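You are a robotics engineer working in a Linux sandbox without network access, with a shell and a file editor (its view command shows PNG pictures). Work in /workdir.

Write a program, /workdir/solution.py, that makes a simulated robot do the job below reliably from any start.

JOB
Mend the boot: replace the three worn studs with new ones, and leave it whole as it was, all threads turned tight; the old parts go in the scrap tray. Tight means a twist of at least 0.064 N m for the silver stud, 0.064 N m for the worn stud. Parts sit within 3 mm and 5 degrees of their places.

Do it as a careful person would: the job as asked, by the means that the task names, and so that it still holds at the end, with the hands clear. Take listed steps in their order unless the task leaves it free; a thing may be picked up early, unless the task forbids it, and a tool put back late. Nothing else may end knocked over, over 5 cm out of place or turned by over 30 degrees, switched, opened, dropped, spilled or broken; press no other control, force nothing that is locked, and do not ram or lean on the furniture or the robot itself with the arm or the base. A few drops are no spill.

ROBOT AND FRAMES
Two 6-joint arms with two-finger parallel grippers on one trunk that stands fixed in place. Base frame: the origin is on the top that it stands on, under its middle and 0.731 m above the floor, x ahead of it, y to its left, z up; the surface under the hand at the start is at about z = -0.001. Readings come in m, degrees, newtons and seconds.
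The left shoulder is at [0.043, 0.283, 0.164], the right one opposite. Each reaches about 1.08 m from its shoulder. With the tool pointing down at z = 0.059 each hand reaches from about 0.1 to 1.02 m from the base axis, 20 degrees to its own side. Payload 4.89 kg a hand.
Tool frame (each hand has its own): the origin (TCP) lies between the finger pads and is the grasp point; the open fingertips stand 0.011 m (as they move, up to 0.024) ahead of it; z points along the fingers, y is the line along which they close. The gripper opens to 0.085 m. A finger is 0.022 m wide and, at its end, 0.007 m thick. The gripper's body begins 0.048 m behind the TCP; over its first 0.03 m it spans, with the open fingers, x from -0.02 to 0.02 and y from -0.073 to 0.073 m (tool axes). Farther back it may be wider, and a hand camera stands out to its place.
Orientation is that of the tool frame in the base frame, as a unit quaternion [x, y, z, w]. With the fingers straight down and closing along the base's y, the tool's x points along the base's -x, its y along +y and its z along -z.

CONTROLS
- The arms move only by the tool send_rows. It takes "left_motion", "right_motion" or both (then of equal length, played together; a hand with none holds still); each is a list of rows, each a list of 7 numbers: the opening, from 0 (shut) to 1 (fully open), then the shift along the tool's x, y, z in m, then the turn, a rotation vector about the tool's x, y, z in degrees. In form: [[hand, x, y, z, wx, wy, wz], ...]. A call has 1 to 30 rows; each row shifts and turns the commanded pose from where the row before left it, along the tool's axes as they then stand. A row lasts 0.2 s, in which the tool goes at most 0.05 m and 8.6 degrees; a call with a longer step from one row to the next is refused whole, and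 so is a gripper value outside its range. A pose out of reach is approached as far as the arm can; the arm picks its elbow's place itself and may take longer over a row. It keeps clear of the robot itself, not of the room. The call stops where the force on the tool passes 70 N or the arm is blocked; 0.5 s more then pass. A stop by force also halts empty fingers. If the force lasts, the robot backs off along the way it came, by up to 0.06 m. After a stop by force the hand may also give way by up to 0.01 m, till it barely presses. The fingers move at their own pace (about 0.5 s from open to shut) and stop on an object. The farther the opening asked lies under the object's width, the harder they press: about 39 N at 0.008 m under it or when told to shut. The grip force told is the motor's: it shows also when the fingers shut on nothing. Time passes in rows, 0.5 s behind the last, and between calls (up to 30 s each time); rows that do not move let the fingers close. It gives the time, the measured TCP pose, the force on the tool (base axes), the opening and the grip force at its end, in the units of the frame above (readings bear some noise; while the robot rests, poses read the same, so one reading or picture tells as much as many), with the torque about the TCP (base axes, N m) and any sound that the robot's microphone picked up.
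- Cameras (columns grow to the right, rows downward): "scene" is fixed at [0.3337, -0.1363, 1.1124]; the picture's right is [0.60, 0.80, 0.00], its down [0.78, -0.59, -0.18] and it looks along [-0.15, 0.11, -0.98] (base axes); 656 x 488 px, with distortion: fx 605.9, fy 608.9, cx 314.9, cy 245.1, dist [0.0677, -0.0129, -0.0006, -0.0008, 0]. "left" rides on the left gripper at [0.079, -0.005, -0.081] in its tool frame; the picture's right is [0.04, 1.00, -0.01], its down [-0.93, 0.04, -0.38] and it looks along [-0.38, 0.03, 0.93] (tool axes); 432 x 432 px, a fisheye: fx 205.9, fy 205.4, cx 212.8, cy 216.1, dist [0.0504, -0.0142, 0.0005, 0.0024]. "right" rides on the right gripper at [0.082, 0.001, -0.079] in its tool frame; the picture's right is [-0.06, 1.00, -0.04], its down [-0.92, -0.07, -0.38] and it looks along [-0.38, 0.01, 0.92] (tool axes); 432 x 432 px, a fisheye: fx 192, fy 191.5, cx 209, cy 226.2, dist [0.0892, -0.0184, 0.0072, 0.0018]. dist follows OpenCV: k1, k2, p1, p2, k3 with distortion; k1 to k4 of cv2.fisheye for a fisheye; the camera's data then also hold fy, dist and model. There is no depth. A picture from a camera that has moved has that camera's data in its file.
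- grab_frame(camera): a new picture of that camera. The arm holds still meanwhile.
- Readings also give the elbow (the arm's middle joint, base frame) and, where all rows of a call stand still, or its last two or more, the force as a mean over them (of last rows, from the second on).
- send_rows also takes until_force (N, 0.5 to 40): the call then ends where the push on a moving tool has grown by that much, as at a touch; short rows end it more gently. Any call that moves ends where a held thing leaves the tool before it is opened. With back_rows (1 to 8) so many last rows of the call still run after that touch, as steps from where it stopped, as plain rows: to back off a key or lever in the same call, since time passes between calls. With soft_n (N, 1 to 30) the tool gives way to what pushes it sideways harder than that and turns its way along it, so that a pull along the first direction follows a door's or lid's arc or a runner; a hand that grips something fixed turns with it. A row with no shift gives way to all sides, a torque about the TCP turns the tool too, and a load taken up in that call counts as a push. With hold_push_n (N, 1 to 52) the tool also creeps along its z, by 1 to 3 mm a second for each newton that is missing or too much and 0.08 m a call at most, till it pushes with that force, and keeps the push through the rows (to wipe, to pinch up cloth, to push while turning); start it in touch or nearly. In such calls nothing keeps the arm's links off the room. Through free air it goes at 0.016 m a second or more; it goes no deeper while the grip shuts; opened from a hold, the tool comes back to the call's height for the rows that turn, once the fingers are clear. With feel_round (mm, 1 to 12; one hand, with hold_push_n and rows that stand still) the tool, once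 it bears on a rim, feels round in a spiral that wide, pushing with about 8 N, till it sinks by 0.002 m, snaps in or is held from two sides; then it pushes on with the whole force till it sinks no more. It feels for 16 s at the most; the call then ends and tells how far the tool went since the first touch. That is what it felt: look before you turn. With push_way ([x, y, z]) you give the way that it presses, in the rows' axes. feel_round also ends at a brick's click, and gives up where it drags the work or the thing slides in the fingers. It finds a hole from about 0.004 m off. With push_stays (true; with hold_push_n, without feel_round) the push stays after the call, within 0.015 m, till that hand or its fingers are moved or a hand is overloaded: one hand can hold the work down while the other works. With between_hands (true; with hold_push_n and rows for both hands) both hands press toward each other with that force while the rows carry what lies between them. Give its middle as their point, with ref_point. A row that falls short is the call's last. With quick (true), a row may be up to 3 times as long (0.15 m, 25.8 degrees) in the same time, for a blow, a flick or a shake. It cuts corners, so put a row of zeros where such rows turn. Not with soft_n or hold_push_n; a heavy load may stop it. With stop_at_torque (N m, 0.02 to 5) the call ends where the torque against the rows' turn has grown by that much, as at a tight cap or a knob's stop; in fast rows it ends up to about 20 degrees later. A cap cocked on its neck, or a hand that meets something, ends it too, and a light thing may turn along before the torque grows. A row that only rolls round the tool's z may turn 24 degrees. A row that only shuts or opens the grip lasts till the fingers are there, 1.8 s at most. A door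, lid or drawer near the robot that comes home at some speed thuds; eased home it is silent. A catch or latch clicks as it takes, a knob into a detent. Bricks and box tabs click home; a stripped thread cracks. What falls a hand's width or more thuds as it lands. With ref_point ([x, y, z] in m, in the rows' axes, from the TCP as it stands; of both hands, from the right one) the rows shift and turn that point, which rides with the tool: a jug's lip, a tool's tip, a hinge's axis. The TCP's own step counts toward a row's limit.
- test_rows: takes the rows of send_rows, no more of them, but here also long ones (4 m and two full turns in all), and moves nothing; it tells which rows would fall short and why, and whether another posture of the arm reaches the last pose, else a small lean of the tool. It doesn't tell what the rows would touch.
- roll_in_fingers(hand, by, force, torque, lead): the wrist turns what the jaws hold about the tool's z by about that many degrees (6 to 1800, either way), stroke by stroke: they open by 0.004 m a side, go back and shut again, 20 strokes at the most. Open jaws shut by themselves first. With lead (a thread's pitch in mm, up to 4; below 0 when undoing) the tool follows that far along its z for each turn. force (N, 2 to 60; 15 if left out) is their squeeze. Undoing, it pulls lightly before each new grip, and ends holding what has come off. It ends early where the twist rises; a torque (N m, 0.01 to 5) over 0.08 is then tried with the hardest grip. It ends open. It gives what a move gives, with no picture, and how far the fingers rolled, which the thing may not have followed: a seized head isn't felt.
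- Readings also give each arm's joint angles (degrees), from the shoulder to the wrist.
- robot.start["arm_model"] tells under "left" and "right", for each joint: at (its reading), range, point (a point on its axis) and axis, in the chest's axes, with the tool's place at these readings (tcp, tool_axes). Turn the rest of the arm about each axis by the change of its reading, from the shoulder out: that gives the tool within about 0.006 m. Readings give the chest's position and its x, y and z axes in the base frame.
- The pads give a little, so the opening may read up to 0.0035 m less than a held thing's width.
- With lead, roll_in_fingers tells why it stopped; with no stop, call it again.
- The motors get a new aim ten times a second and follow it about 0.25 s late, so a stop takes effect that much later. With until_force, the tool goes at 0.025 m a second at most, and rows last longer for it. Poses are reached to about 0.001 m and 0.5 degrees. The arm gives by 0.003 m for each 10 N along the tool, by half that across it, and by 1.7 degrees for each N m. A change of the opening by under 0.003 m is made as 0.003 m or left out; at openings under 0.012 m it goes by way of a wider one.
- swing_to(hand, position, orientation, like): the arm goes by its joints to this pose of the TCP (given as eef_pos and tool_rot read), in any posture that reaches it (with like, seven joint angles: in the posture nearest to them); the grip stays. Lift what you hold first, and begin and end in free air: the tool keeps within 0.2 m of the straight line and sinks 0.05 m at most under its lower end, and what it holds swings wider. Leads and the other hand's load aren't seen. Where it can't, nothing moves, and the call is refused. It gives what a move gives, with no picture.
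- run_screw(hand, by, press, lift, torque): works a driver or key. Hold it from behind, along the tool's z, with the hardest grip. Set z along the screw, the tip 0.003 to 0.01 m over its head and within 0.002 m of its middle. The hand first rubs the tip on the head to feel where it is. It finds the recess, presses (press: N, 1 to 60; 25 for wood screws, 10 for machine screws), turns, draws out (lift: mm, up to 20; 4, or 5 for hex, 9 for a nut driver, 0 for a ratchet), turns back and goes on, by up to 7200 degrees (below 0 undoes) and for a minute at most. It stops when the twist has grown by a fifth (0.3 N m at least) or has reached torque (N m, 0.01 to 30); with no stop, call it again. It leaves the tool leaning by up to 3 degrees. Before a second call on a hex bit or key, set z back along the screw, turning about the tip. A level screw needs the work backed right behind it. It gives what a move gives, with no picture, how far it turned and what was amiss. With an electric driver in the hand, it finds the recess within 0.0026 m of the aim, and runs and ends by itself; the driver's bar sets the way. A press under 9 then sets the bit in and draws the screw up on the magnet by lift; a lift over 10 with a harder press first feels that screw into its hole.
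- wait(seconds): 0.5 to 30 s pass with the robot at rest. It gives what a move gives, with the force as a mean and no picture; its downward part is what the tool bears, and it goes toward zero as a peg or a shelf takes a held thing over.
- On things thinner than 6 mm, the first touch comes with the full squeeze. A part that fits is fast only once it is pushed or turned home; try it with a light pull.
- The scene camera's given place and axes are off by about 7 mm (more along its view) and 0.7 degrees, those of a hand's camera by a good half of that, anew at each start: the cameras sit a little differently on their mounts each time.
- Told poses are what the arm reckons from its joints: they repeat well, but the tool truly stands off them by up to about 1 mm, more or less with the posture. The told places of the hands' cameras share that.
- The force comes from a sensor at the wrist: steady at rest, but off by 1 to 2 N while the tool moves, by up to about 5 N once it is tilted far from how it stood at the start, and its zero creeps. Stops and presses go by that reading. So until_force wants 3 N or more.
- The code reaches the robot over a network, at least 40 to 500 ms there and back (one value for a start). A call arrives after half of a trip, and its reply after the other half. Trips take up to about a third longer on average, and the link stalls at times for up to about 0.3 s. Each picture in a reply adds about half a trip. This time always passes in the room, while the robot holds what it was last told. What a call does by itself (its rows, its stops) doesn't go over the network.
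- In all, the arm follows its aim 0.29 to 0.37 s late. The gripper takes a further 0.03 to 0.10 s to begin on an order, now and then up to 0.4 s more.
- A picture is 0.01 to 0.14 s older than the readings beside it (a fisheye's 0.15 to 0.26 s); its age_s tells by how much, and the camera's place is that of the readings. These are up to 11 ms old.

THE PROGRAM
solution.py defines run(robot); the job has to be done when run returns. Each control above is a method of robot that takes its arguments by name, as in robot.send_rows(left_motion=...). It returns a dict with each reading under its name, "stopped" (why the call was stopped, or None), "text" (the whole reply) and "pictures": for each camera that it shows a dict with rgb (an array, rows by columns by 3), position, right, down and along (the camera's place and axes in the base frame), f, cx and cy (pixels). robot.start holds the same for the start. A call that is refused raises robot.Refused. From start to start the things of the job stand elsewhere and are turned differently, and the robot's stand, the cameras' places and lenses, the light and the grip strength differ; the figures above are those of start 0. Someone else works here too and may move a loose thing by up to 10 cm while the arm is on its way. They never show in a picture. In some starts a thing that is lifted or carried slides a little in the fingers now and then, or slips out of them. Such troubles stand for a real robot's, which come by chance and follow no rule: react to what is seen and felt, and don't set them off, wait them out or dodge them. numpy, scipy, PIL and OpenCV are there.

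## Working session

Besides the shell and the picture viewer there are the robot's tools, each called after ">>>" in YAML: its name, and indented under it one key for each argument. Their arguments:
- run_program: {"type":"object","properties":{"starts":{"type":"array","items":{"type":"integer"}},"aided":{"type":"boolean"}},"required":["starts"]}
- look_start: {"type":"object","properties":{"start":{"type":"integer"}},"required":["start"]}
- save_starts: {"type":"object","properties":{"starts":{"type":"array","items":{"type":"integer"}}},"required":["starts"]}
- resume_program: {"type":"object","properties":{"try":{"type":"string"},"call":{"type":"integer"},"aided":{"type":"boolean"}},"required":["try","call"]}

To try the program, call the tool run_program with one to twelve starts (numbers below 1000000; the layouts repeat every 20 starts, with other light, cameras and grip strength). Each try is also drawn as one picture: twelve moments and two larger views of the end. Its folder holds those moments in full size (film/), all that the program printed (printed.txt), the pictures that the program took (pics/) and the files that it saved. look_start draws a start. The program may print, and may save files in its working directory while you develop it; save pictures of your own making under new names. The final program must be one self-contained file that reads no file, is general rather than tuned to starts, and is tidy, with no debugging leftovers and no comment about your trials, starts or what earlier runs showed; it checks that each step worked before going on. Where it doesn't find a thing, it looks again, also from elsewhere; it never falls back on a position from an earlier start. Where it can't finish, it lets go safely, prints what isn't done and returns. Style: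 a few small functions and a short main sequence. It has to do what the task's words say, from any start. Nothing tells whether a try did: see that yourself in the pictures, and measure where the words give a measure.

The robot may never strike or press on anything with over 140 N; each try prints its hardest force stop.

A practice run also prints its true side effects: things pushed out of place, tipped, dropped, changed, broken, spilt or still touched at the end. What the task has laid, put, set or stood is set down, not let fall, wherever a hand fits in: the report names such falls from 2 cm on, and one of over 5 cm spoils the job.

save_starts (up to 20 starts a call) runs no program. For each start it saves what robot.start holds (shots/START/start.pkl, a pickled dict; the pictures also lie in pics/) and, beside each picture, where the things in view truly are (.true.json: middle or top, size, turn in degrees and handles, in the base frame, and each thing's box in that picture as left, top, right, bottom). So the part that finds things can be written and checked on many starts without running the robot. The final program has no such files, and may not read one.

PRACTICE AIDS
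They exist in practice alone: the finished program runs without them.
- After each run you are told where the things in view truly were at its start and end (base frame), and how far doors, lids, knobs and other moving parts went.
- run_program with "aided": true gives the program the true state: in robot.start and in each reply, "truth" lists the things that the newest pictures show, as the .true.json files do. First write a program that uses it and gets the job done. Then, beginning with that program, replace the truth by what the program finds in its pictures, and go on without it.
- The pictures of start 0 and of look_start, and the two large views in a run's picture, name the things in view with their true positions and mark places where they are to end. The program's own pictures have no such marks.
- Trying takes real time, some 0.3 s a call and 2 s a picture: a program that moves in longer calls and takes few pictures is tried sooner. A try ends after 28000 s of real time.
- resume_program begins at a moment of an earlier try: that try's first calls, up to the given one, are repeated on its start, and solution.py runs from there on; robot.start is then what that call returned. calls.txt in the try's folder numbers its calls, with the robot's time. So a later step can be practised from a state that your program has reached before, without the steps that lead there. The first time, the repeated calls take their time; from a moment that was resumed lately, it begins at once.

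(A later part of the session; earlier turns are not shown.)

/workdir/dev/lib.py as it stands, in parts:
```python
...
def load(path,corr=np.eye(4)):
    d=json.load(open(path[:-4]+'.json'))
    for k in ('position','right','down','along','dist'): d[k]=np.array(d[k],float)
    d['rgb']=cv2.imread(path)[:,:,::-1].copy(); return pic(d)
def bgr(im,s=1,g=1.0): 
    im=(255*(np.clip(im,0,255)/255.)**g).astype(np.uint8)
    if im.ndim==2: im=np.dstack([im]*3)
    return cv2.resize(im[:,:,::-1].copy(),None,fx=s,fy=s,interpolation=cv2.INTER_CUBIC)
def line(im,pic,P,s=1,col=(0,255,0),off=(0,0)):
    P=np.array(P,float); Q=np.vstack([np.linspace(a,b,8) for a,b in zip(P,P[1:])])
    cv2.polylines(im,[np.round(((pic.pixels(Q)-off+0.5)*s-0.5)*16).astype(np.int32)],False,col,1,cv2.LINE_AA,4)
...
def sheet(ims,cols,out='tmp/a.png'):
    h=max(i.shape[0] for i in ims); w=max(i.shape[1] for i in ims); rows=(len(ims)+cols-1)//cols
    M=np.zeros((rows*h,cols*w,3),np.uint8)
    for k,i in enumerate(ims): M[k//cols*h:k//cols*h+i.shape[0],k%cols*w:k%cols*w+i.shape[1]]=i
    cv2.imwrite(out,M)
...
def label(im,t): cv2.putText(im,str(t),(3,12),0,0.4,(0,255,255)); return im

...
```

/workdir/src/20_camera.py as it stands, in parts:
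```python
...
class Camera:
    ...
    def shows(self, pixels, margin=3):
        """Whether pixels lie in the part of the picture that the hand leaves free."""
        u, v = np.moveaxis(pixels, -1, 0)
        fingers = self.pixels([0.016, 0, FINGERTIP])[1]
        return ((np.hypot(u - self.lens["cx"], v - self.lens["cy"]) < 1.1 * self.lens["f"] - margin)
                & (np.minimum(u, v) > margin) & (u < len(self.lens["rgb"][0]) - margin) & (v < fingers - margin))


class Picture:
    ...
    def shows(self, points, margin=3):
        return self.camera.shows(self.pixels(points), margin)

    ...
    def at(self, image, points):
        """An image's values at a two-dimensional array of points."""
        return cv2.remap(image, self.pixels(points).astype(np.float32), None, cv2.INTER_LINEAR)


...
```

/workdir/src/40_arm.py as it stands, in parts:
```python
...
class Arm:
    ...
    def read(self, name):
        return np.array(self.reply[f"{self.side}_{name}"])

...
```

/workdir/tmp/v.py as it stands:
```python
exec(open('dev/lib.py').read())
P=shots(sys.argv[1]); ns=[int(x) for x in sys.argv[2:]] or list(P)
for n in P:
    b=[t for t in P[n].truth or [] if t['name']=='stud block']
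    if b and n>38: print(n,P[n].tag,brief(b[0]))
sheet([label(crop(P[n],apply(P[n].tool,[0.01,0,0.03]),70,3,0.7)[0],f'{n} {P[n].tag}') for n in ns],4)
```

```bash
cd /workdir && cat src/60_survey.py src/70_handle.py
```

```text
# ---------------------------------------------------------------- finding things

Stud = collections.namedtuple("Stud", "frame pitch worn")  # a loose stud; a pitch of 90 is one on end
UPRIGHT = [(0, turn(Z, yaw) @ DOWN) for yaw in range(0, 360, 30)]
TOUR = np.array([(0.27, 0.02, 0.42), (0.22, -0.2, 0.32), (0.14, -0.02, 0.3), (0.15, -0.25, 0.22), (0.4, -0.12, 0.3),
                 (0.4, 0.16, 0.32), (0.16, 0.2, 0.32), (0.36, -0.36, 0.26), (0.55, 0.0, 0.26), (0.55, -0.28, 0.26),
                 (0.5, 0.33, 0.3), (0.03, -0.17, 0.26), (0.3, 0.38, 0.3), (0.03, 0.15, 0.26)])


def look(arm, bench):
    """Take a picture, and note where it shows the tray and the block, if that is news or seen from above."""
    def noted(known, size):
        found, whole = find_box(picture, bench.height, size)
        if not whole or known is None:
            return found if whole else known
        if gap(found[:3, 3], known[:3, 3]) < 0.012 and picture.slant(found[:3, 3]) > 0.3:
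            return known
        return found @ spun(Z, 180 * (found[:3, 0] @ known[:3, 0] < 0))

    picture = arm.look()
    bench.tray, bench.block = noted(bench.tray, TRAY_SIZE), noted(bench.block, BLOCK_SIZE)
    return picture


def try_view(arm, bench, point, distance, attitudes=UPRIGHT):
    """Look at a point from about that far above it, or from as near to that as there is room; None if there is none."""
    planner, options, camera = Planner(arm, bench, arm.width), [], arm.camera
    for farther, aside in itertools.product((0, 0.03, 0.07, 0.12, 0.17), grid(0, 0.2, 0.2).reshape(-1, 3)):
        eye = point + (distance + farther) * (Z + aside)
        if planner.obstacles.distance(np.linspace(point, eye, 20)[4:]).min() > 0.008:
            for cost, axes in attitudes:
                tool = pose(eye - axes @ camera.mount[:3, 3], axes)
                if camera.shows(camera.pixels(within(tool, point)), 25):
                    options.append((cost + 15 * farther + 4 * np.linalg.norm(aside), tool))
    return None if planner.go(options, 0.008) is None else look(arm, bench)


def view(arm, bench, point, distance, attitudes=UPRIGHT):
    picture = try_view(arm, bench, point, distance, attitudes)
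    need(picture, "the camera has no clear way")
    return picture


def tour(arm, bench, stops=TOUR):
    """Pictures of the table, from one place after another."""
    return filter(None, (try_view(arm, bench, stop - 0.15 * Z, 0.15) for stop in stops))


def survey(arm, bench):
    """Look over the table until the boot, the block and the tray have been seen."""
    seen = np.zeros(3, bool)
    for picture in tour(arm, bench):
        boot = find_boot(picture, bench.height)
        if boot is not None and (bench.boot is None or np.abs(apply(boot - bench.boot, STAND)).max() > 0.01):
            bench.boot = boot
        seen |= [boot is not None] + [find_box(picture, bench.height, size)[1] for size in (TRAY_SIZE, BLOCK_SIZE)]
        if seen.all():
            return
    raise Setback("the boot, the stud block or the tray was not found")


def spot_worn(picture, seat, reach):
    """The middle of a worn stud's hexagon near a seat, or None."""
    middle, depth = find_spot(picture, np.exp(picture.light - picture.warm), seat + MIDDLE * Z, 0.008, reach)
    return middle if depth > 0.2 and is_brown(picture, middle) else None


def sight_worn(arm, bench):
    """(picture, seat, pixel) of the worn studs, seen from all round."""
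    picture = view(arm, bench, apply(bench.boot, SEAT_HEIGHT * Z), 0.26)
    worn = [i for i in range(len(SEATS)) if spot_worn(picture, bench.seat(i), 0.016) is not None]
    need(len(worn) == NEW_STUDS, "the three worn studs were not seen")
    sightings = []
    for k, yaw in enumerate(range(-210, 90, 40)):
        lean, distance = (28, 0, -28, 0)[k % 4], (0.13, 0.24, 0.13, 0.135)[k % 4]
        attitudes = [(abs(by) / 30 + 3 * less, turn(Z, yaw + by) @ DOWN @ turn(X, lean * (1 - less)))
                     for by in (-20, 0, 20) for less in (0, 0.5, 1)]
        picture = try_view(arm, bench, bench.seat(worn[k * len(worn) // 8]), distance, attitudes)
        for i in worn:
            if picture and picture.shows(bench.seat(i), 25) and picture.slant(bench.seat(i)) < 0.7:
                middle = spot_worn(picture, bench.seat(i), 0.02)
                if middle is not None:
                    sightings.append((picture, i, picture.pixels(middle)))
    need(len(sightings) >= 8, "the worn studs were not seen from enough sides")
    return sightings


def adjust(arm, bench, sightings, height_known):
    """Fit the camera's seat on the hand and the boot's exact place to the sightings."""
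    mount, boot = arm.camera.mount, bench.boot

    def misfit(v):
        arm.camera.mount = mount @ pose(v[:3], Rotation.from_rotvec(v[3:6]).as_matrix())
        bench.boot = boot @ pose(v[6:9], Rotation.from_rotvec(v[9] * Z).as_matrix())
        errors = [p.pixels(bench.seat(i) + MIDDLE * Z) - pixel for p, i, pixel in sightings]
        return np.concatenate([*errors, 50 * v[:3], 30 * v[3:6], [2e4 * height_known * (bench.boot[2, 3] - bench.height)]])

    fit = optimize.least_squares(misfit, np.zeros(10), x_scale=0.001, loss="soft_l1", f_scale=0.5)
    agreed = np.percentile(np.abs(fit.fun), 90) < 1.5
    misfit(fit.x * agreed)
    print('cal', len(sightings), np.percentile(np.abs(fit.fun), [50, 90, 100]).round(2), 'height', bench.boot[2, 3])  # DEBUG
    need(agreed, "the views of the boot do not agree")
    bench.height = bench.boot[2, 3]


def calibrate(arm, bench):
    """Find the wall, and how the camera truly sits, from views of the worn studs and a touch on the table."""
    wall = find_wall(view(arm, bench, np.array([0.42, -0.1, 0.17]), 0.19, [(0, turn(Z, -90) @ DOWN)]), bench.height)
    bench.wall = bench.wall if wall is None else wall
    sightings = sight_worn(arm, bench)
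    adjust(arm, bench, sightings, False)
    height = touch_table(arm, bench, bench.boot[:3, 3] + 0.15 * X, 0)
    arm.rise()
    need(abs(height) < 0.005, "the table is not where it was seen")
    bench.height += height
    adjust(arm, bench, sightings, True)
    arm.camera.calibrated = True
    print('boot err')  # DEBUG


def knobs(picture, bench):
    """The points of a picture where an unknown stud may lie, the clearest first."""
    obstacles = bench.obstacles()
    found = [(score, point) for ground in bench.grounds() if ground < picture.eye[2] - 0.1
             for score, point in find_knobs(picture, ground) if bench.ground(point) == ground
             and obstacles.distance(np.linspace(point + 0.003 * Z, picture.eye, 60)).min() > 0.003]
    return [point for _, point in sorted(found, key=lambda pair: -pair[0])]


def examine(arm, bench, point):
    """The loose stud near a point, seen from straight above; or None."""
    for _ in range(3):
        picture = try_view(arm, bench, point, 0.13)
        bench.forget(point)
        if picture is None:
            return None
        score, frame, pitch = max(find_lying(picture, point, 0.014), (*find_upright(picture, point + 0.008 * Z, 0.01), 90),
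                                  key=lambda fit: fit[0])
        point = frame[:3, 3]
        point[2] = bench.ground(point) + FLATS / 2
        print('  examine', point, round(heading(frame[:3, 0])), pitch, round(score, 2), round(picture.slant(point), 2))  # DEBUG
        if score < 0.3 or picture.slant(point) < 0.08:
            break
    bench.forget(point)
    if score < 0.4 or picture.slant(point) > 0.22 or bench.obstacles().distance(point[None])[0] < 0.002:
        return None
    stud = Stud(frame, pitch, is_brown(picture, point))
    (bench.scrapped if stud.worn and bench.in_tray(point) else bench.loose).append(point)
    return stud


def search(arm, bench, near):
    """Look over the table, beginning near a point, until all studs are accounted for; if need be twice, and closer."""
    stops = sorted(TOUR, key=lambda stop: gap(stop, near))
    for refuted, most in (([bench.hole(i) for i in bench.free_holes()], 2), ([], 5)):
        for picture in tour(arm, bench, stops):
            for point in [point for point in knobs(picture, bench) if gap(point, arm.linkage.base) > 0.13
                          and all(gap(point, other) > 0.012 for other in refuted)][:most]:
                if not examine(arm, bench, point):
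                    refuted.append(point)
                if bench.missing() <= 0:
                    return
    raise Setback("a stud was not found")


def view_box(arm, bench, frame, size):
    """A picture of the tray or the block from straight above; it is followed if it has been moved."""
    distance = 0.18
    for _ in range(5):
        picture = view(arm, bench, frame[:3, 3], distance)
        found, whole = find_box(picture, bench.height, size)
        if whole and distance < 0.25 and gap(found[:3, 3], frame[:3, 3]) < 0.02:
            return picture
        frame, distance = frame if found is None else found, 0.22 if whole else 0.36
    raise Setback("the tray or the stud block was not found again")


def inspect_block(arm, bench):
    """Note the block's exact place and which of its holes are filled."""
    picture = view_box(arm, bench, bench.block, BLOCK_SIZE)
    print('  block', [(round(find_spot(picture, picture.warm, bench.hole(i) + MIDDLE * Z, 0.008, 0.005)[1], 2), round(float(find_upright(picture, bench.hole(i) + HEX_HEIGHT * Z, 0.005)[0]), 2)) for i in range(3)])  # DEBUG
    bench.filled = {i for i in range(len(BLOCK_HOLES))
                    if find_spot(picture, picture.warm, bench.hole(i) + MIDDLE * Z, 0.008, 0.005)[1] > 0.2
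                    and find_upright(picture, bench.hole(i) + HEX_HEIGHT * Z, 0.005)[0] > 0.3}


def inspect_tray(arm, bench):
    """Note the tray's exact place and the worn studs in it."""
    picture = view_box(arm, bench, bench.tray, TRAY_SIZE)
    bench.scrapped = find_scrap(picture, bench.tray)


def inspect_seat(arm, bench, index):
    """Note what a seat of the boot holds; returns its exact frame, x to a corner of the stud on it."""
    picture = view(arm, bench, bench.seat(index), 0.15)
    score, top = find_upright(picture, bench.seat(index) + HEX_HEIGHT * Z, 0.009)
    hole, depth = find_spot(picture, picture.light - picture.warm, top[:3, 3] - HEX_HEIGHT * Z, 0.0035, 0.001)
    print('  seat', index, round(score, 2), top[:3, 3] - bench.seat(index), round(heading(top[:3, 0]) - heading(bench.boot[:3, 0])) % 60, round(depth, 2), is_brown(picture, top[:3, 3]))  # DEBUG
    need(score > 0.08, "a seat of the boot was not seen")
    if depth > 0.5:
        bench.seats[index] = "empty"
        return pose(hole)
    if is_brown(picture, top[:3, 3]):
        bench.seats[index] = "worn"
    elif bench.seats[index] != "tight":
        bench.seats[index] = "fitted"
    return lifted(top, -HEX_HEIGHT)


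def take_stock(arm, bench, near):
    """Look afresh where everything is; loose studs are first looked for near a point."""
    survey(arm, bench)
    if not arm.camera.calibrated:
        calibrate(arm, bench)
    for index in range(len(SEATS)):
        inspect_seat(arm, bench, index)
    inspect_tray(arm, bench)
    inspect_block(arm, bench)
    for point in list(bench.loose):
        examine(arm, bench, point)
    if bench.missing() > 0:
        search(arm, bench, bench.block[:3, 3] if near is None else near)


# ---------------------------------------------------------------- handling loose studs

def side_grip(stud, tilt, ahead):
    """The tool across a lying stud, leaning towards the frame's x, with the pads' lowest corner
    on the ground and that far ahead of the frame's origin."""
    axes = turn(Y, tilt) @ turn(Z, 180) @ DOWN
    corner = axes @ [np.copysign(PAD_WIDTH / 2, tilt), 0, FINGERTIP]
    return stud @ pose([ahead, 0, -FLATS / 2] - corner, axes)


def carrying_grips(stud):
    """(cost, pose, opening) of grips by which a loose stud can be carried, best by its sides."""
    grips = []
    for yaw, tilt in itertools.product(range(0, 360, 15), (-45, -30, -15, 0, 15, 30)):
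        across = STUD_OUTLINE @ turn(Z, yaw)[:2, 1]
        frame = stud.frame @ spun(Z, yaw) @ pose((across.max() + across.min()) / 2 * Y)
        lean = abs(tilt - (stud.pitch == TIPPED) * 15 * np.cos(np.radians(yaw)))
        for aside in (0,) if tilt else (0, -0.006, 0.006, -0.009, 0.009):
            cost = lean / 40 + 1.5 * bool(yaw % 180) + 1e4 * aside ** 2
            ahead = np.copysign(PAD_WIDTH / 2 * (1 - abs(tilt) / 45), tilt) + aside
            grips.append((1 + cost, side_grip(frame, tilt, ahead), LOOSE if np.ptp(across) < 0.02 else WIDE))
    return grips


def top_grips(foot, step=60):
    """Tool poses on an upright stud, a step apart; the first takes it by two flats."""
    return [foot @ pose(GRIP_HEIGHT * Z, turn(Z, yaw) @ DOWN) for yaw in range(0, 360, step)]


def usable_holes(arm, bench):
    """The free holes of the block from which a stud can be taken again, however it is turned."""
    planner = Planner(arm, bench, LOOSE)
    return [i for i in bench.free_holes() if all(
        any(planner.can_land(tool, 0.004) for tool in top_grips(pose(bench.hole(i), turn(Z, yaw)))) for yaw in (0, 20, 40))]


def at_hole(bench, index, hold):
    """Tool poses that have a held stud upright, its thread's end at the mouth of a hole in the block."""
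    return [pose(bench.hole(index) + (HEX_HEIGHT / 2 + THREAD_LENGTH) * Z, turn(Z, yaw) @ turn(Y, -90)) @ hold
            for yaw in range(0, 360, 10)]


def standing_holds(arm, bench):
    """(cost, the tool in the stud's frame) of the grips that can stand a lying stud in a free hole.

    They take the hexagon at a slant and leave half of the thread free.
    """
    holds, planner, holes = [], Planner(arm, bench, LOOSE), usable_holes(arm, bench)
    for cost, tilt in ((0, 20), (0.1, 25), (0.3, 30), (0.3, 60)):
        ahead = PAD_WIDTH * np.cos(np.radians(tilt)) - (HEX_HEIGHT + THREAD_LENGTH) / 2
        hold = side_grip(pose(), tilt, ahead) @ spun(Z, 180 * (tilt > 45))
        if any(planner.can_land(tool, 0.005) for i in holes for tool in at_hole(bench, i, hold)):
            holds.append((cost, hold))
    return holds


def open_spots(bench, near):
    """Points of the table with nothing close by, the nearest to a point first."""
    spots = grid(np.array([0.28, -0.06, bench.height]), 0.3, 0.03).reshape(-1, 3)
    spots = spots[(bench.obstacles().distance(spots + 0.05 * Z) > 0.049) & (spots[:, 0] > 0.08)]
    return sorted(spots, key=lambda spot: gap(spot, near))


def touch_table(arm, bench, near, tilt):
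    """Bring the hand, leaning by that much, down on an open part of the table; returns the height of the touch."""
    tools = [(gap(spot, near) * 5, side_grip(pose(spot + FLATS / 2 * Z, turn(Z, yaw)), -tilt, 0))
             for spot in open_spots(bench, near)[:40:4] for yaw in range(0, 360, 45)]
    tool = Planner(arm, bench, WIDE).hover(tools, 0.006)
    need(tool is not None, "there is no free place on the table")
    height = arm.lower(tool, 0.008)
    need(height is not None, "the table was not felt")
    return height


def withdraw(arm):
    """Let go and lift the hand clear."""
    arm.send(arm.jaws(LOOSE if arm.width < 0.02 else WIDE))
    arm.send(arm.rest(1))
    arm.rise()


def pick_loose(arm, bench, stud, grips):
    """Pick up a loose stud by the best of some grips; returns that grip's cost and the tool in the stud's frame."""
    def rank(cost, tool, opening):
        cramped = not planners[opening].can_land(tool, 0.004)
        return cost + 0.9 * cramped + sum(0.7 for other in bench.tried if row_count(tool, other) < 0.5)

    planners = {opening: Planner(arm, bench, opening, stud.frame[:3, 3]) for opening in (LOOSE, WIDE)}
    grips = [(cost, tool, opening) for cost, tool, opening in grips if planners[opening].can_land(tool)]
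    for cost, grip, opening in sorted(grips, key=lambda option: rank(*option)):
        arm.jaws(opening)
        if planners[opening].hover([(0, grip)]) is not None:
            break
    else:
        raise Setback("a stud lies where the fingers do not fit")
    bench.tried.append(grip)
    height = arm.lower(grip, 0.005)
    print('  pick', np.degrees(np.arccos(-grip[2, 2])).round(), 'yaw', round(heading(stud.frame[:3, :3].T @ grip[:3, 1]) - 90), 'cost', round(cost, 2), 'touch', height and round(height, 4))  # DEBUG
    need(height is not None and height < 0.004, "the fingers did not come down beside the stud")
    arm.send([row for step in np.arange(HOLD, opening - 0.003, 0.004)[::-1] for row in arm.jaws(step)] + arm.rest())
    print('  width', arm.width)  # DEBUG
    need(arm.holding, "the stud was missed")
    rise = (CORNERS - FLATS) / 2 * (arm.width < 0.0165 or stud.pitch > 0)  # it may roll on to a corner in the grip
    bench.forget(stud.frame[:3, 3])
    arm.rise()
    need(arm.holding, "the stud slipped away")
    return cost, np.linalg.inv(lifted(stud.frame, rise) @ spun(Y, stud.pitch)) @ grip


def lay_out(arm, bench, hold):
    """Lay the held stud flat on the open table, so that it can be taken at a slant."""
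    planner, holds, places = Planner(arm, bench, WIDE), standing_holds(arm, bench), []
    for spot in open_spots(bench, arm.tool[:3, 3]):
        for stud in (pose(spot + FLATS / 2 * Z, turn(Z, yaw)) for yaw in range(0, 360, 30)):
            costs = [cost for cost, next_hold in holds
                     if all(planner.can_land(stud @ spun(Z, slack) @ next_hold, 0.012) for slack in (-12, 12))]
            if costs and planner.can_land(stud @ hold, 0.012):
                places.append((min(costs), stud @ hold))
        if len(places) > 12:
            break
    place = planner.hover(places)
    need(place is not None, "there is no free place on the table")
    need(arm.lower(place, 0.005) is not None, "the table was not felt")
    bench.loose.append((place @ np.linalg.inv(hold))[:3, 3])
    withdraw(arm)


def stand_in_block(arm, bench, hold):
    """Stand the held stud in a free hole of the block, feeling for the hole by light touches."""
    tools = [(0, tool) for i in usable_holes(arm, bench) for tool in at_hole(bench, i, hold)]
    tool = Planner(arm, bench, LOOSE).hover(tools, 0.004)
    need(tool is not None, "no hole of the block can be reached")
    thread = apply(tool @ np.linalg.inv(hold), -(HEX_HEIGHT / 2 + THREAD_LENGTH) * X)
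    picture = arm.look()
    hole, depth = find_spot(picture, picture.light, thread, 0.0028, 0.005)
    R = turn(Z, heading(tool[:3, 2])); print('  hole', (hole - thread) @ R, round(depth, 2), 'tilt', np.degrees(np.arccos(-tool[2, 2])).round(), arm.width)  # DEBUG
    need(depth > 0.2, "the hole in the block was not seen")
    for k in range(24):
        mouth = pose(hole - thread + 0.0005 * k ** 0.5 * turn(Z, 137.5 * k) @ X) @ tool
        height = arm.lower(mouth, 0.006)
        print('  hop', k, ((arm.tool - pose(hole - thread) @ tool)[:3, 3] @ R * 1000).round(1))  # DEBUG
        need(height is not None, "the block was not felt")
        if height < -0.0015:
            bench.filled.add(min(bench.free_holes(), key=lambda i: gap(bench.hole(i), hole)))
            return withdraw(arm)
        arm.follow([lifted(arm.aim, 0.0045)])
    raise Setback("the stud did not find the hole in the block")


def discard(arm, bench):
    """Set the held stud down on a free part of the scrap tray's floor."""
    inspect_tray(arm, bench)
    spots = [apply(bench.tray, [x, y, TRAY_FLOOR]) for x in np.linspace(-0.04, 0.04, 5) for y in (-0.018, 0, 0.018)]
    place = Planner(arm, bench, WIDE).hover([(0, pose(spot + FINGERTIP * Z, axes)) for spot in spots for _, axes in UPRIGHT])
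    need(place is not None, "the tray cannot be reached")
    height = arm.lower(place, 0.003)
    print('  set down', height)  # DEBUG
    need(height is not None, "the tray's floor was not felt")
    bench.scrapped.append(apply(place, (FINGERTIP - FLATS / 2) * Z))
    withdraw(arm)


def clear_away(arm, bench):
    """Take a loose stud: a worn one to the tray, a new one to the block or to where it can be stood up from."""
    stud = examine(arm, bench, bench.loose[-1])
    need(stud, "a stud is no longer where it lay")
    grips = carrying_grips(stud)
    if not stud.worn and not stud.pitch:
        grips += [(cost, stud.frame @ hold, LOOSE) for cost, hold in standing_holds(arm, bench)]
    cost, hold = pick_loose(arm, bench, stud, grips)
    if stud.worn:
        discard(arm, bench)
    elif cost < 1:
        stand_in_block(arm, bench, hold)
    else:
        need(stud.pitch < 90, "a stud stood on end")
        lay_out(arm, bench, hold)
```

```bash
cd /workdir && cat src/80_screw.py src/90_main.py; cat dev/log.py dev/e0.py dev/wrap.py build.sh
```

```text
# ---------------------------------------------------------------- screwing

def over_upright(arm, bench, foot, roll, step):
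    """Hover over a frame, turned by a multiple of a step so that the wrist is near an angle; returns the grip there."""
    options = [(abs(arm.linkage.roll(tool) - roll) / 30, tool) for tool in top_grips(foot, step)]
    grip = Planner(arm, bench, LOOSE, foot[:3, 3]).hover(options, 0.001)
    need(grip is not None, "a stud's place cannot be reached")
    return grip


def take_upright(arm, bench, foot, roll):
    """Grip an upright stud by two flats, with the wrist as near to an angle as its hexagon allows."""
    arm.jaws(LOOSE)
    need(arm.lower(over_upright(arm, bench, foot, roll, 60)) is None, "the fingers did not come down beside the stud")
    arm.send(arm.jaws(FIRM) + arm.rest())
    need(arm.holding, "the stud was missed")


def screw(arm, angle, pace=23.5, **options):
    """Turn the held stud along its thread; returns why that was stopped, or None."""
    return arm.send(arm.twist(angle, angle / 360 * PITCH, pace), **options)


def regrip(arm, roll, height):
    """Let go of a mounted stud and take it again at a height, with the wrist near an angle."""
    arm.send(arm.jaws(LOOSE))
    back = arm.twist(60 * int((roll - arm.roll) / 60), np.clip(arm.aim[2, 3] - height, -0.001, 0.001))
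    stop = arm.send(back + arm.rest() + arm.jaws(FIRM) + arm.rest())
    need(not stop and arm.holding, "the stud was lost between two strokes")


def threaded(arm):
    """Whether the held stud resists a light pull."""
    slack = lifted(arm.aim, arm.tool[2, 3] - arm.aim[2, 3])
    arm.send(arm.rows_through([lifted(slack, 6 * GIVE)]) + arm.rest())
    fast = arm.tool[2, 3] - slack[2, 3] < 2 * GIVE
    print('  pull', round(arm.force[2] - arm.unloaded, 1), round(arm.tool[2, 3] - slack[2, 3], 4))  # DEBUG
    if fast:
        arm.follow([slack])
    return fast


def turn_out(arm):
    """Unscrew the held stud and lift it off."""
    for _ in range(12):
        need(not screw(arm, -ROLL_LIMIT - arm.roll), "a stud would not turn")
        if not threaded(arm):
            arm.rise()
            return need(arm.holding, "the stud slipped away")
        regrip(arm, ROLL_LIMIT, arm.aim[2, 3])
    raise Setback("a stud would not come out")


def remove_worn(arm, bench, index):
    """Take a worn stud out of the boot and put it in the scrap tray."""
    seat = inspect_seat(arm, bench, index)
    need(bench.seats[index] == "worn", "the worn stud was not seen on its seat")
    take_upright(arm, bench, seat, ROLL_LIMIT)
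    turn_out(arm)
    bench.seats[index] = "empty"
    discard(arm, bench)


def start_thread(arm):
    """Press the held stud lightly into the mouth of its hole and turn it until the thread has taken."""
    z = arm.tool[2, 3]  # DEBUG
    for _ in range(2):
        arm.send(arm.rest(5) + arm.twist(-ROLL_LIMIT - arm.roll), hold_push_n=4)
        print('  pushed', round(arm.tool[2, 3] - z, 4))  # DEBUG
        arm.send(arm.twist(ROLL_LIMIT - arm.roll), hold_push_n=4)
        print('  turned', round(arm.tool[2, 3] - z, 4))  # DEBUG
        need(arm.holding, "the stud slipped away")
        if threaded(arm):
            return
    raise Setback("the thread did not take")


def nip_up(arm):
    """Turn a stud that has begun to bind by small steps; returns whether it came tight."""
    for _ in range(min(16, int((ROLL_LIMIT - arm.roll) / 2.5))):
        screw(arm, 2.5)
        print('  twist', arm.twisting, arm.roll, arm.width)  # DEBUG
        if arm.twisting > (0.1 if arm.width > FLATS + 0.0003 else 0.17):  # a tight hexagon prises the jaws apart
            return True
    return False


def turn_home(arm, seat, turns):
    """Screw the held stud in until it is tight; returns how many of the expected turns were left over."""
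    for _ in range(14):
        if arm.roll > ROLL_LIMIT - 60:
            regrip(arm, -ROLL_LIMIT, seat[2, 3] + GRIP_HEIGHT + max(turns, 0.5) * PITCH)
        start = arm.roll
        tight = screw(arm, ROLL_LIMIT - start, 23.5 if turns > 1.2 else 11, stop_at_torque=0.06) and nip_up(arm)
        turns -= (arm.roll - start) / 360
        if tight:
            print('  tight', round(turns, 2))  # DEBUG
            return turns
    raise Setback("a stud would not come tight")


def take_new(arm, bench):
    """Lift a new stud out of the block."""
    hole = min(bench.filled)
    picture = view(arm, bench, bench.hole(hole), 0.15)
    score, top = find_upright(picture, bench.hole(hole) + HEX_HEIGHT * Z, 0.006)
    print('  new', top[:3, 3] - bench.hole(hole), round(score, 2))  # DEBUG
    need(score > 0.3 and picture.slant(top[:3, 3]) < 0.3, "the new stud was not seen in the block")
    take_upright(arm, bench, lifted(top, -HEX_HEIGHT), -ROLL_LIMIT)
    arm.rise()
    bench.filled.remove(hole)


def fit_new(arm, bench, index):
    """Screw a new stud into an empty seat."""
    seat = inspect_seat(arm, bench, index)
    need(bench.seats[index] == "empty", "the seat is not empty")
    take_new(arm, bench)
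    height = arm.lower(over_upright(arm, bench, lifted(seat, THREAD_LENGTH), -ROLL_LIMIT, 10), 0.007)
    print('  mouth', height)  # DEBUG
    need(height is not None, "the seat was not felt")
    start_thread(arm)
    if turn_home(arm, seat, TURNS - 1) > 1:
        turn_out(arm)
        raise Setback("the thread bound before the stud was home")
    withdraw(arm)
    bench.seats[index] = "tight"


def tighten(arm, bench, index):
    """Make sure that a stud which is already in the boot is tight."""
    seat = inspect_seat(arm, bench, index)
    need(bench.seats[index] == "fitted", "the stud was not seen on its seat")
    take_upright(arm, bench, seat, -ROLL_LIMIT)
    if not threaded(arm):
        start_thread(arm)
    if not nip_up(arm):
        turn_home(arm, seat, 0)
    withdraw(arm)
    bench.seats[index] = "tight"


# ---------------------------------------------------------------- the job

def work(arm, bench):
    """Do the next thing that is left to do; returns whether there was any."""
    print('STATE', bench.seats, bench.filled, len(bench.loose))  # DEBUG
    if bench.loose and not bench.filled:
        clear_away(arm, bench)
        return True
    for state, action in (("empty", fit_new), ("worn", remove_worn), ("fitted", tighten)):
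        if state in bench.seats:
            need(bench.filled or state == "fitted", "no new stud is at hand")
            action(arm, bench, bench.seats.index(state))
            return True
    return False


def free_hand(arm, bench):
    """Let go of a stud that is fast, lay down one that is not, and take the hand out into the open."""
    if arm.holding and not threaded(arm):
        arm.rise()
        touch_table(arm, bench, arm.tool[:3, 3], 30)
    withdraw(arm)
    Planner(arm, bench, WIDE).retreat()


def run(robot):
    arm, spare = Arm(robot, "left"), Arm(robot, "right")
    bench, trouble, done = Bench(spare), None, False
    arm.jaws(LOOSE)
    for _ in range(ATTEMPTS):
        try:
            stow(arm, spare)
            take_stock(arm, bench, trouble)
            done = not work(arm, bench)
            need(not all(work(arm, bench) for _ in range(20)), "the work does not get on")
        except (Setback, robot.Refused) as setback:
            print("Setback:", setback)
            trouble = arm.tool[:3, 3]
        try:
            free_hand(arm, bench)
        except (Setback, robot.Refused) as setback:
            print("Setback:", setback)
        if done:
            return print("The boot is mended.")
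    print("Not done. The seats are:", ", ".join(bench.seats) + ". Worn studs in the tray:", len(bench.scrapped))
import time, pickle
np.set_printoptions(precision=4,suppress=True,linewidth=200)
class Logged:
    def __init__(s,robot,verbose=True):
        s.r=robot; s.start=robot.start; s.Refused=robot.Refused; s.n=0; s.t0=time.time(); s.truth=robot.start.get('truth'); s.verbose=verbose
    def __getattr__(s,name):
        def call(**kw):
            rep=getattr(s.r,name)(**kw); s.n+=1
            if name=='grab_frame':
                s.truth=rep.get('truth',s.truth); return rep
            if 'clock' not in rep: return rep
            k='right' if 'right_motion' in kw else 'left'
            extra=[l[:150] for l in rep['text'].split('\n') if not l.startswith(('left_','right_','chest','clock','right joints','left joints','stops so')) and 'changed by as much' not in l]
            opts={a:b for a,b in kw.items() if 'motion' not in a}
            if (s.verbose and name!='wait') or extra:
                print(f"  #{s.n} t={rep['clock']}/{time.time()-s.t0:.0f} {k[0]}{len(kw.get(k+'_motion',[]))} {opts or ''} p={rep[k+'_eef_pos']} F={rep.get(k+'_mean force',rep[k+'_ft_force'])} Tz={rep[k+'_wrist_torque'][2]} w={rep[k+'_gripper_width']} gf={rep[k+'_finger_force']} j6={rep[k+'_joint angles'][6]}"+(' STOP' if rep['stopped'] else '')+(' >> '+' | '.join(extra) if extra else ''),flush=True)
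            return rep
        return call
def true_frames(T):
    ly=[t for t in T if t['name']=='silver stud' and t['tilt']>60]; z0=ly[0]['foot_top_z'][0]
    st=[t for t in T if t['name']=='silver stud' and t['tilt']==0 and t['centre'][2]<0.1][0]
    w=np.array([t['centre'] for t in T if t['name']=='worn stud']); by=[t['yaw'] for t in T if t['name']=='worn stud'][0]
    boot=pose([0,0,z0],turn(Z,by)); boot[:2,3]=w[:,:2].mean(0)-turn(Z,by)[:2,:2]@SEATS[[0,3,4]].mean(0)
    tr=[t for t in T if t['name']=='scrap tray' and 'top' in t][0]; tray=pose([*tr['top'][:2],z0],turn(Z,tr['yaw']))
    return z0,boot,tray,st,ly
def tofile():
    import sys
    sys.stdout=open('log.txt','w',buffering=1)

import inspect
def _look(self):
    self.reply = self.robot.wait(seconds=0.5)
    d=self.robot.grab_frame(camera=self.side)["pictures"][self.side]
    tag='/'.join(f.function for f in inspect.stack()[1:6] if f.function not in ('look','view','try_view','<genexpr>','work','run','<module>','main','call','wrap','_run','_run_code','_run_module_as_main'))
    pickle.dump(dict(png=cv2.imencode('.png',np.asarray(d['rgb'],np.uint8))[1],lens={k:v for k,v in d.items() if k!='rgb'},tool=self.tool,mount=self.camera.mount,truth=self.robot.truth,tag=tag),open(f'p_{self.robot.n:04}.pkl','wb'))
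    print(f'  #{self.robot.n} picture {tag}')
    return Picture(d["rgb"], self.camera, self.tool)
Arm.look=_look
def near(robot,p,name='stud'):
    return min((t for t in robot.truth if t['name'].endswith(name) and 'centre' in t),key=lambda t:np.linalg.norm(np.array(t['centre'])-p),default=None)
def brief(t): return t and (t['centre'],t['yaw'],t['tilt'],t['foot_top_z'])
_send=Arm.send
def _send2(self,rows,**o):
    r=_send(self,rows,**o)
    if getattr(self.robot,'verbose',0)==2: print('     err',((self.tool-self.aim)[:3,3]*1000).round(1))
    return r
Arm.send=_send2
WRAP=False
WRAP=True
_run=run
def run(robot):
    import traceback
    if not isinstance(robot,Logged) and _run.__name__=='run' and WRAP: robot=Logged(robot,True); tofile()
    try: _run(robot)
    except Exception: print(traceback.format_exc())
#!/bin/sh
cd /workdir; cat src/*.py dev/log.py ${1:-dev/e0.py} dev/wrap.py > solution.py; python3 -c "import solution"
```

```bash
cd /workdir && cat dev/lib.py dev/v.py dev/sb.sh dev/lg.sh dev/ed.py; ls runs | tail -12; ls runs/027_start8 | head -20; ls shots; cat shots/0/*.true.json 2>/dev/null | head -0; ls shots/0 shots/0/pics
```

```text
import glob,json,pickle,sys,os
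for _f in sorted(glob.glob('/workdir/src/*.py')): exec(compile(open(_f).read(),_f,'exec'))
np.set_printoptions(precision=4,suppress=True,linewidth=200)
def load(path,corr=np.eye(4)):
    d=json.load(open(path[:-4]+'.json'))
    for k in ('position','right','down','along','dist'): d[k]=np.array(d[k],float)
    d['rgb']=cv2.imread(path)[:,:,::-1].copy(); return pic(d)
def bgr(im,s=1,g=1.0): 
    im=(255*(np.clip(im,0,255)/255.)**g).astype(np.uint8)
    if im.ndim==2: im=np.dstack([im]*3)
    return cv2.resize(im[:,:,::-1].copy(),None,fx=s,fy=s,interpolation=cv2.INTER_CUBIC)
def line(im,pic,P,s=1,col=(0,255,0),off=(0,0)):
    P=np.array(P,float); Q=np.vstack([np.linspace(a,b,8) for a,b in zip(P,P[1:])])
    cv2.polylines(im,[np.round(((pic.pixels(Q)-off+0.5)*s-0.5)*16).astype(np.int32)],False,col,1,cv2.LINE_AA,4)
def drawbox(im,pic,b,s=1,col=(0,255,0)):
    F=np.linalg.inv(b[0]); h=b[1]
    for ax in range(3):
        for u in (-1,1):
            for v in (-1,1):
                a=np.roll([-1,u,v],ax)*h; c=np.roll([1,u,v],ax)*h
                line(im,pic,apply(F,[a,c]),s,col)
def sheet(ims,cols,out='tmp/a.png'):
    h=max(i.shape[0] for i in ims); w=max(i.shape[1] for i in ims); rows=(len(ims)+cols-1)//cols
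    M=np.zeros((rows*h,cols*w,3),np.uint8)
    for k,i in enumerate(ims): M[k//cols*h:k//cols*h+i.shape[0],k%cols*w:k%cols*w+i.shape[1]]=i
    cv2.imwrite(out,M)
exec(open('/workdir/dev/log.py').read())
def ray(p,uv):
    r=optimize.least_squares(lambda a:p.pixels(p.place[:3,3]+p.place[:3,:3]@Rotation.from_rotvec([*a,0]).apply(Z))-uv,[0.01,0.01])
    return p.place[:3,:3]@Rotation.from_rotvec([*r.x,0]).apply(Z)
def hit(p,uv,n,d):
    r=ray(p,np.array(uv,float)); o=p.place[:3,3]; return o+r*(d-n@o)/(n@r)
def tri(obs):
    A=np.zeros((3,3));b=np.zeros(3)
    for p,uv in obs:
        r=ray(p,np.array(uv,float)); M=np.eye(3)-np.outer(r,r); A+=M; b+=M@p.place[:3,3]
    return np.linalg.solve(A,b)
def data(s): return pickle.load(open(f'/workdir/data/{s}.pkl','rb'))
def crop(p,P,h,s,g=1.0,norm=False):
    c=np.round(p.pixels(np.array(P))).astype(int); im=np.pad(p.rgb,((200,200),(200,200),(0,0)))[c[1]+200-h:c[1]+200+h,c[0]+200-h:c[0]+200+h]
    if norm: im=im*130/np.median(im)
    return bgr(im,s,g),c-h
def label(im,t): cv2.putText(im,str(t),(3,12),0,0.4,(0,255,255)); return im

def pic(d,tool=None):
    told=pose(d['position'],np.column_stack([d['right'],d['down'],d['along']]))
    if tool is None:
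        tool=told@np.linalg.inv(pose([0.08,0,-0.08],np.array([[0,1,0],[-.9063,0,-.4226],[-.4226,0,.9063]]).T))
    p=Picture(d['rgb'],Camera(d,tool),tool); p.rgb=np.asarray(d['rgb'],np.float32); return p
Picture.place=property(lambda s:s.tool@s.camera.mount)
def true_block(D,z0):
    bl=[t for x in D['pics'] for t in x[3] if t['name']=='stud block'][0]; return pose([*bl['centre'][:2],z0],turn(Z,bl['yaw']))
def shots(run,only=None):
    """pictures logged by a dev run: dict n -> Picture (with the mount known then), .truth"""
    out={}
    for f in sorted(glob.glob(f'/workdir/runs/{run}/p_*.pkl')):
        if only is not None and int(f[-8:-4])!=only: continue
        d=pickle.load(open(f,'rb')); rgb=cv2.imdecode(d['png'],1); lens=dict(d['lens'],rgb=rgb)
        c=Camera(lens,d['tool']); c.told=c.mount; c.mount=d['mount']; p=Picture(rgb,c,d['tool']); p.rgb=rgb.astype(np.float32); p.truth=d['truth']; p.tag=d['tag']; out[int(f[-8:-4])]=p
    return out
class Fake:
    """kinematic stand-in"""
    def __init__(s,start):
        s.start=start; s.rep=dict(start); s.L={k:Linkage(start,k) for k in ('left','right')}; s.rows=0
    def put(s,k,T):
        q=s.L[k].joints(T); assert q is not None
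        s.rep=dict(s.rep,**{k+'_eef_pos':T[:3,3],k+'_tool_rot':Rotation.from_matrix(T[:3,:3]).as_quat(),k+'_joint angles':np.insert(q,2,0),'stopped':None})
    def send_rows(s,**kw):
        k='left' if 'left_motion' in kw else 'right'; T=pose(s.rep[k+'_eef_pos'],Rotation.from_quat(s.rep[k+'_tool_rot']).as_matrix())
        for r in kw[k+'_motion']: T=T@pose(r[1:4],Rotation.from_rotvec(r[4:],degrees=True).as_matrix()); s.rows+=1
        s.put(k,T); s.rep[k+'_gripper_width']=r[0]*0.085; return s.rep
def fake(s):
    D=data(s); z0,boot,tray,st,ly=true_frames(D['start']['truth']); R=Fake(D['start']); r=Arm(R,'right'); a=Arm(R,'left')
    T=r.linkage.chain([90,0,18,18,90,90])[0]; r.reply=dict(r.reply,**{'right_eef_pos':T[:3,3],'right_tool_rot':Rotation.from_matrix(T[:3,:3]).as_quat(),'right_joint angles':[90,0,0,18,18,90,90]})
    a.jaws(WIDE); a.follow([pose([0.4,0.1,0.33],DOWN)])
    b=Bench(r); b.wall=pose((boot[0,3]+0.40)*X); b.height=z0; b.boot=boot; b.tray=tray; b.block=true_block(D,z0)
    studs=[pose([*t['centre'][:2],z0+FLATS/2],turn(Z,t['yaw']))@pose(-0.0015*X) for t in ly]; b.loose=[f[:3,3] for f in studs]
    return a,b,studs
def why(P,tool):
    a=P.arm; q=a.linkage.joints(tool)
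    if q is None: return 'ik'
    if P.room(tool)==-1: return f'q4={q[3]:.0f},q5={q[4]:.0f}'
    links=a.linkage.spheres(q); S=np.vstack([np.c_[apply(tool,P.hand[:,:3]),P.hand[:,3]],links+[0,0,0,0.005]])
    O=P.obstacles; local=S[:,:3]@O.frames[:,:3,:3].transpose(0,2,1)+O.frames[:,None,:3,3]; out=np.abs(local)-O.halves[:,None]
    d=np.linalg.norm(np.maximum(out,0),axis=2)+np.minimum(out.max(2),0)-O.roundings[:,None]-S[:,3]
    i,j=np.unravel_index(d.argmin(),d.shape); n=len(P.hand)
    return '%.0fmm %s vs %s'%(d.min()*1000,'hand'+str(P.hand[j,:3].round(2)) if j<n else f'link{j-n}',(O.halves[i]+O.roundings[i]).round(3))
def lyingset():
    for name,lens,tool,mount,t in pickle.load(open('/workdir/data/lying.pkl','rb')):
        rgb=cv2.imdecode(lens['rgb'],1); c=Camera(dict(lens,rgb=rgb),tool); c.mount=mount; p=Picture(rgb,c,tool); p.rgb=rgb.astype(np.float32); yield name,p,t
def rect(p,F,h=0.018,n=80,z=0):
    im=p.at(p.rgb,apply(F,grid(z*Z,h,h/n))); return bgr(im*120/np.median(im))
Fake.test_rows=lambda s,**kw:{'text':'every row is in reach'}
def tagged(runs,pred):
    for run in sorted(glob.glob('/workdir/runs/'+runs)):
        for f in sorted(glob.glob(run+'/p_*.pkl')):
            if pred(pickle.load(open(f,'rb'))['tag']):
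                n=int(f[-8:-4]); r=os.path.basename(run); yield f'{r}:{n}',shots(r,n)[n]
def tboot(p):
    W=[t for t in p.truth if t['name'].endswith('stud') and t['centre'][2]>0.1 and t['tilt']<10]; B=[t for t in p.truth if t['name']=='rugby boot']
    if not B or len(W)<4: return None
    z=min(t['foot_top_z'][0] for t in W)+0.006-SEAT_HEIGHT; C=np.array([t['centre'][:2] for t in W])
    f=lambda v:pose([v[0],v[1],z],turn(Z,v[2]))
    def r(v):
        S=apply(f(v),np.c_[SEATS,np.zeros(6)])[:,:2]; return np.concatenate([S[np.linalg.norm(S-c,axis=1).argmin()]-c for c in C])
    return f(optimize.least_squares(r,[*B[0]['centre'][:2],B[0]['yaw']]).x)
exec(open('dev/lib.py').read())
# usage: v.py RUN start:n start:n ...
h=int(os.environ.get('H',70)); ims=[]
for a in sys.argv[2:]:
    s,n=a.split(':'); p=shots(f'{sys.argv[1]}_start{s}',int(n))[int(n)]
    ims.append(label(crop(p,apply(p.tool,[float(os.environ.get('X',0.02)),0,0.03]),h,400/(2*h),0.7)[0] if h else bgr(p.rgb,1,0.8),f'{a} {p.tag}'))
sheet(ims,4)
#!/bin/sh
# setbacks with context: sb.sh RUN [lines before] [max setbacks]
for d in runs/$1*; do echo "== $d $(grep STATE $d/log.txt | tail -1 | tr -d "',")"; grep -v '^  #.*j6=[-0-9.]*\( STOP\)\?$' $d/log.txt | grep -v 'picture\|^     err\|  seat \|  twist\|torque grew\|  block \|  tray \|^STATE\|^cal\|boot err' | grep -m ${3:-3} -B ${2:-3} 'Setback\|Error' | cut -c1-230; done
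#!/bin/sh
# short log
for d in runs/$1*; do echo "== $d"; sed -n '/boot err/,$p' $d/log.txt | grep -v '^  #.*j6=[-0-9.]*\( STOP\)\?$' | grep -v 'picture\|^     err' | cut -c1-${2:-260}; done
import re,glob
def sub(a,b):
    F=[f for f in glob.glob('/workdir/src/*.py') if a in open(f).read()]; assert len(F)==1,(F,a)
    s=open(F[0]).read(); assert s.count(a)==1,a; open(F[0],'w').write(s.replace(a,b))
def subfn(name,new,indent=''):
    pat=rf'^{indent}def {name}\(.*?(?=^{indent}(?:def |class |@)|^\S|\Z)' if indent else rf'^def {name}\(.*?(?=^(?:def |class |# ---)|\Z)'
    F=[f for f in glob.glob('/workdir/src/*.py') if re.search(pat,open(f).read(),re.S|re.M)]; assert len(F)==1,(F,name)
    s=open(F[0]).read(); m=re.search(pat,s,re.S|re.M); tail=s[m.end():]
    open(F[0],'w').write(s[:m.start()]+(new.strip('\n')+('\n\n' if tail.startswith(' ') else '\n\n\n') if new else '')+tail)
026_start8
026_start9
027_start1
027_start11
027_start15
027_start16
027_start17
027_start19
027_start4
027_start5
027_start7
027_start8
calls.txt
film
film.png
log.txt
p_0010.pkl
p_0014.pkl
p_0018.pkl
p_0022.pkl
p_0026.pkl
p_0030.pkl
p_0034.pkl
p_0038.pkl
p_0042.pkl
p_0046.pkl
p_0050.pkl
p_0058.pkl
p_0062.pkl
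p_0066.pkl
p_0070.pkl
p_0074.pkl
0
1
10
11
12
13
14
15
16
17
18
19
2
3
4
5
6
7
8
9
shots/0:
pics
start.pkl

shots/0/pics:
000_left.json
000_left.png
000_left.true.json
000_right.json
000_right.png
000_right.true.json
000_scene.json
000_scene.png
000_scene.true.json
```

View /workdir/start0/pics/000_scene.png

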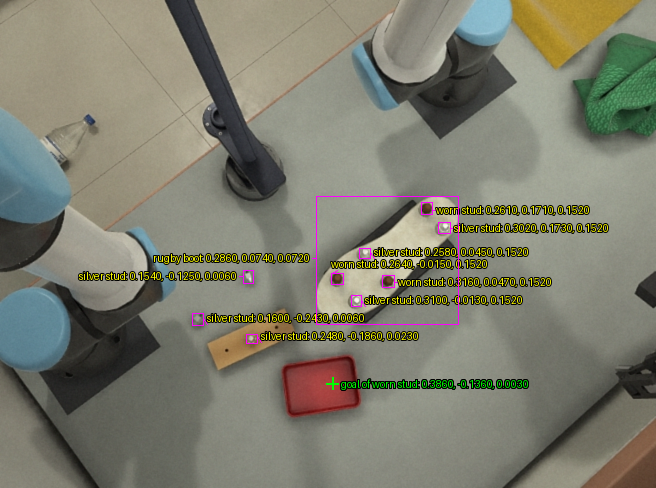

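```bash
cd /workdir && python3 - <<'E'
import json,glob,collections
names=collections.Counter()
for s in range(20):
    for f in glob.glob(f'shots/{s}/pics/*.true.json'):
        T=json.load(open(f))
        T=T if isinstance(T,list) else T.get('things',T)
        for t in T: names[t['name']]+=1
print(names)
E
cat > tmp/top.py <<'E'
exec(open('dev/lib.py').read())
ims=[]
for s in range(20):
    d=json.load(open(f'shots/{s}/pics/000_left.json'))
    p=load(f'shots/{s}/pics/000_left.png')
    sc=json.load(open(f'shots/{s}/pics/000_scene.json')); im=cv2.imread(f'shots/{s}/pics/000_scene.png')
    xs=np.arange(0.8,-0.2,-0.004); ys=np.arange(0.8,-0.6,-0.004)
    P=np.dstack([*np.meshgrid(xs,ys,indexing='ij'),np.zeros((len(xs),len(ys)))])
    R=np.array([sc['right'],sc['down'],sc['along']]); Q=(P-sc['position'])@R.T
    uv,_=cv2.projectPoints(Q.reshape(-1,3),np.zeros(3),np.zeros(3),np.array([[sc['f'],0,sc['cx']],[0,sc['fy'],sc['cy']],[0,0,1]]),np.array(sc['dist']))
    a=cv2.remap(im,uv.reshape(*P.shape[:2],2).astype(np.float32),None,cv2.INTER_LINEAR)
    b=bgr(p.at(p.rgb,P)*p.shows(P)[...,None])
    a=np.where(a.sum(2,keepdims=True)>0,a,b).astype(np.uint8).copy()
    for y in (0.2,0.3,0.4): cv2.line(a,(int((0.8-y)/0.004),0),(int((0.8-y)/0.004),250),(0,255,255) if y==0.3 else (0,128,0),1)
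    ims.append(label(a,s))
sheet(ims,5)
E
python3 tmp/top.py
```

```text
Counter({'silver stud': 360, 'worn stud': 180, 'scrap tray': 84, 'rugby boot': 54, 'stud block': 6})
```

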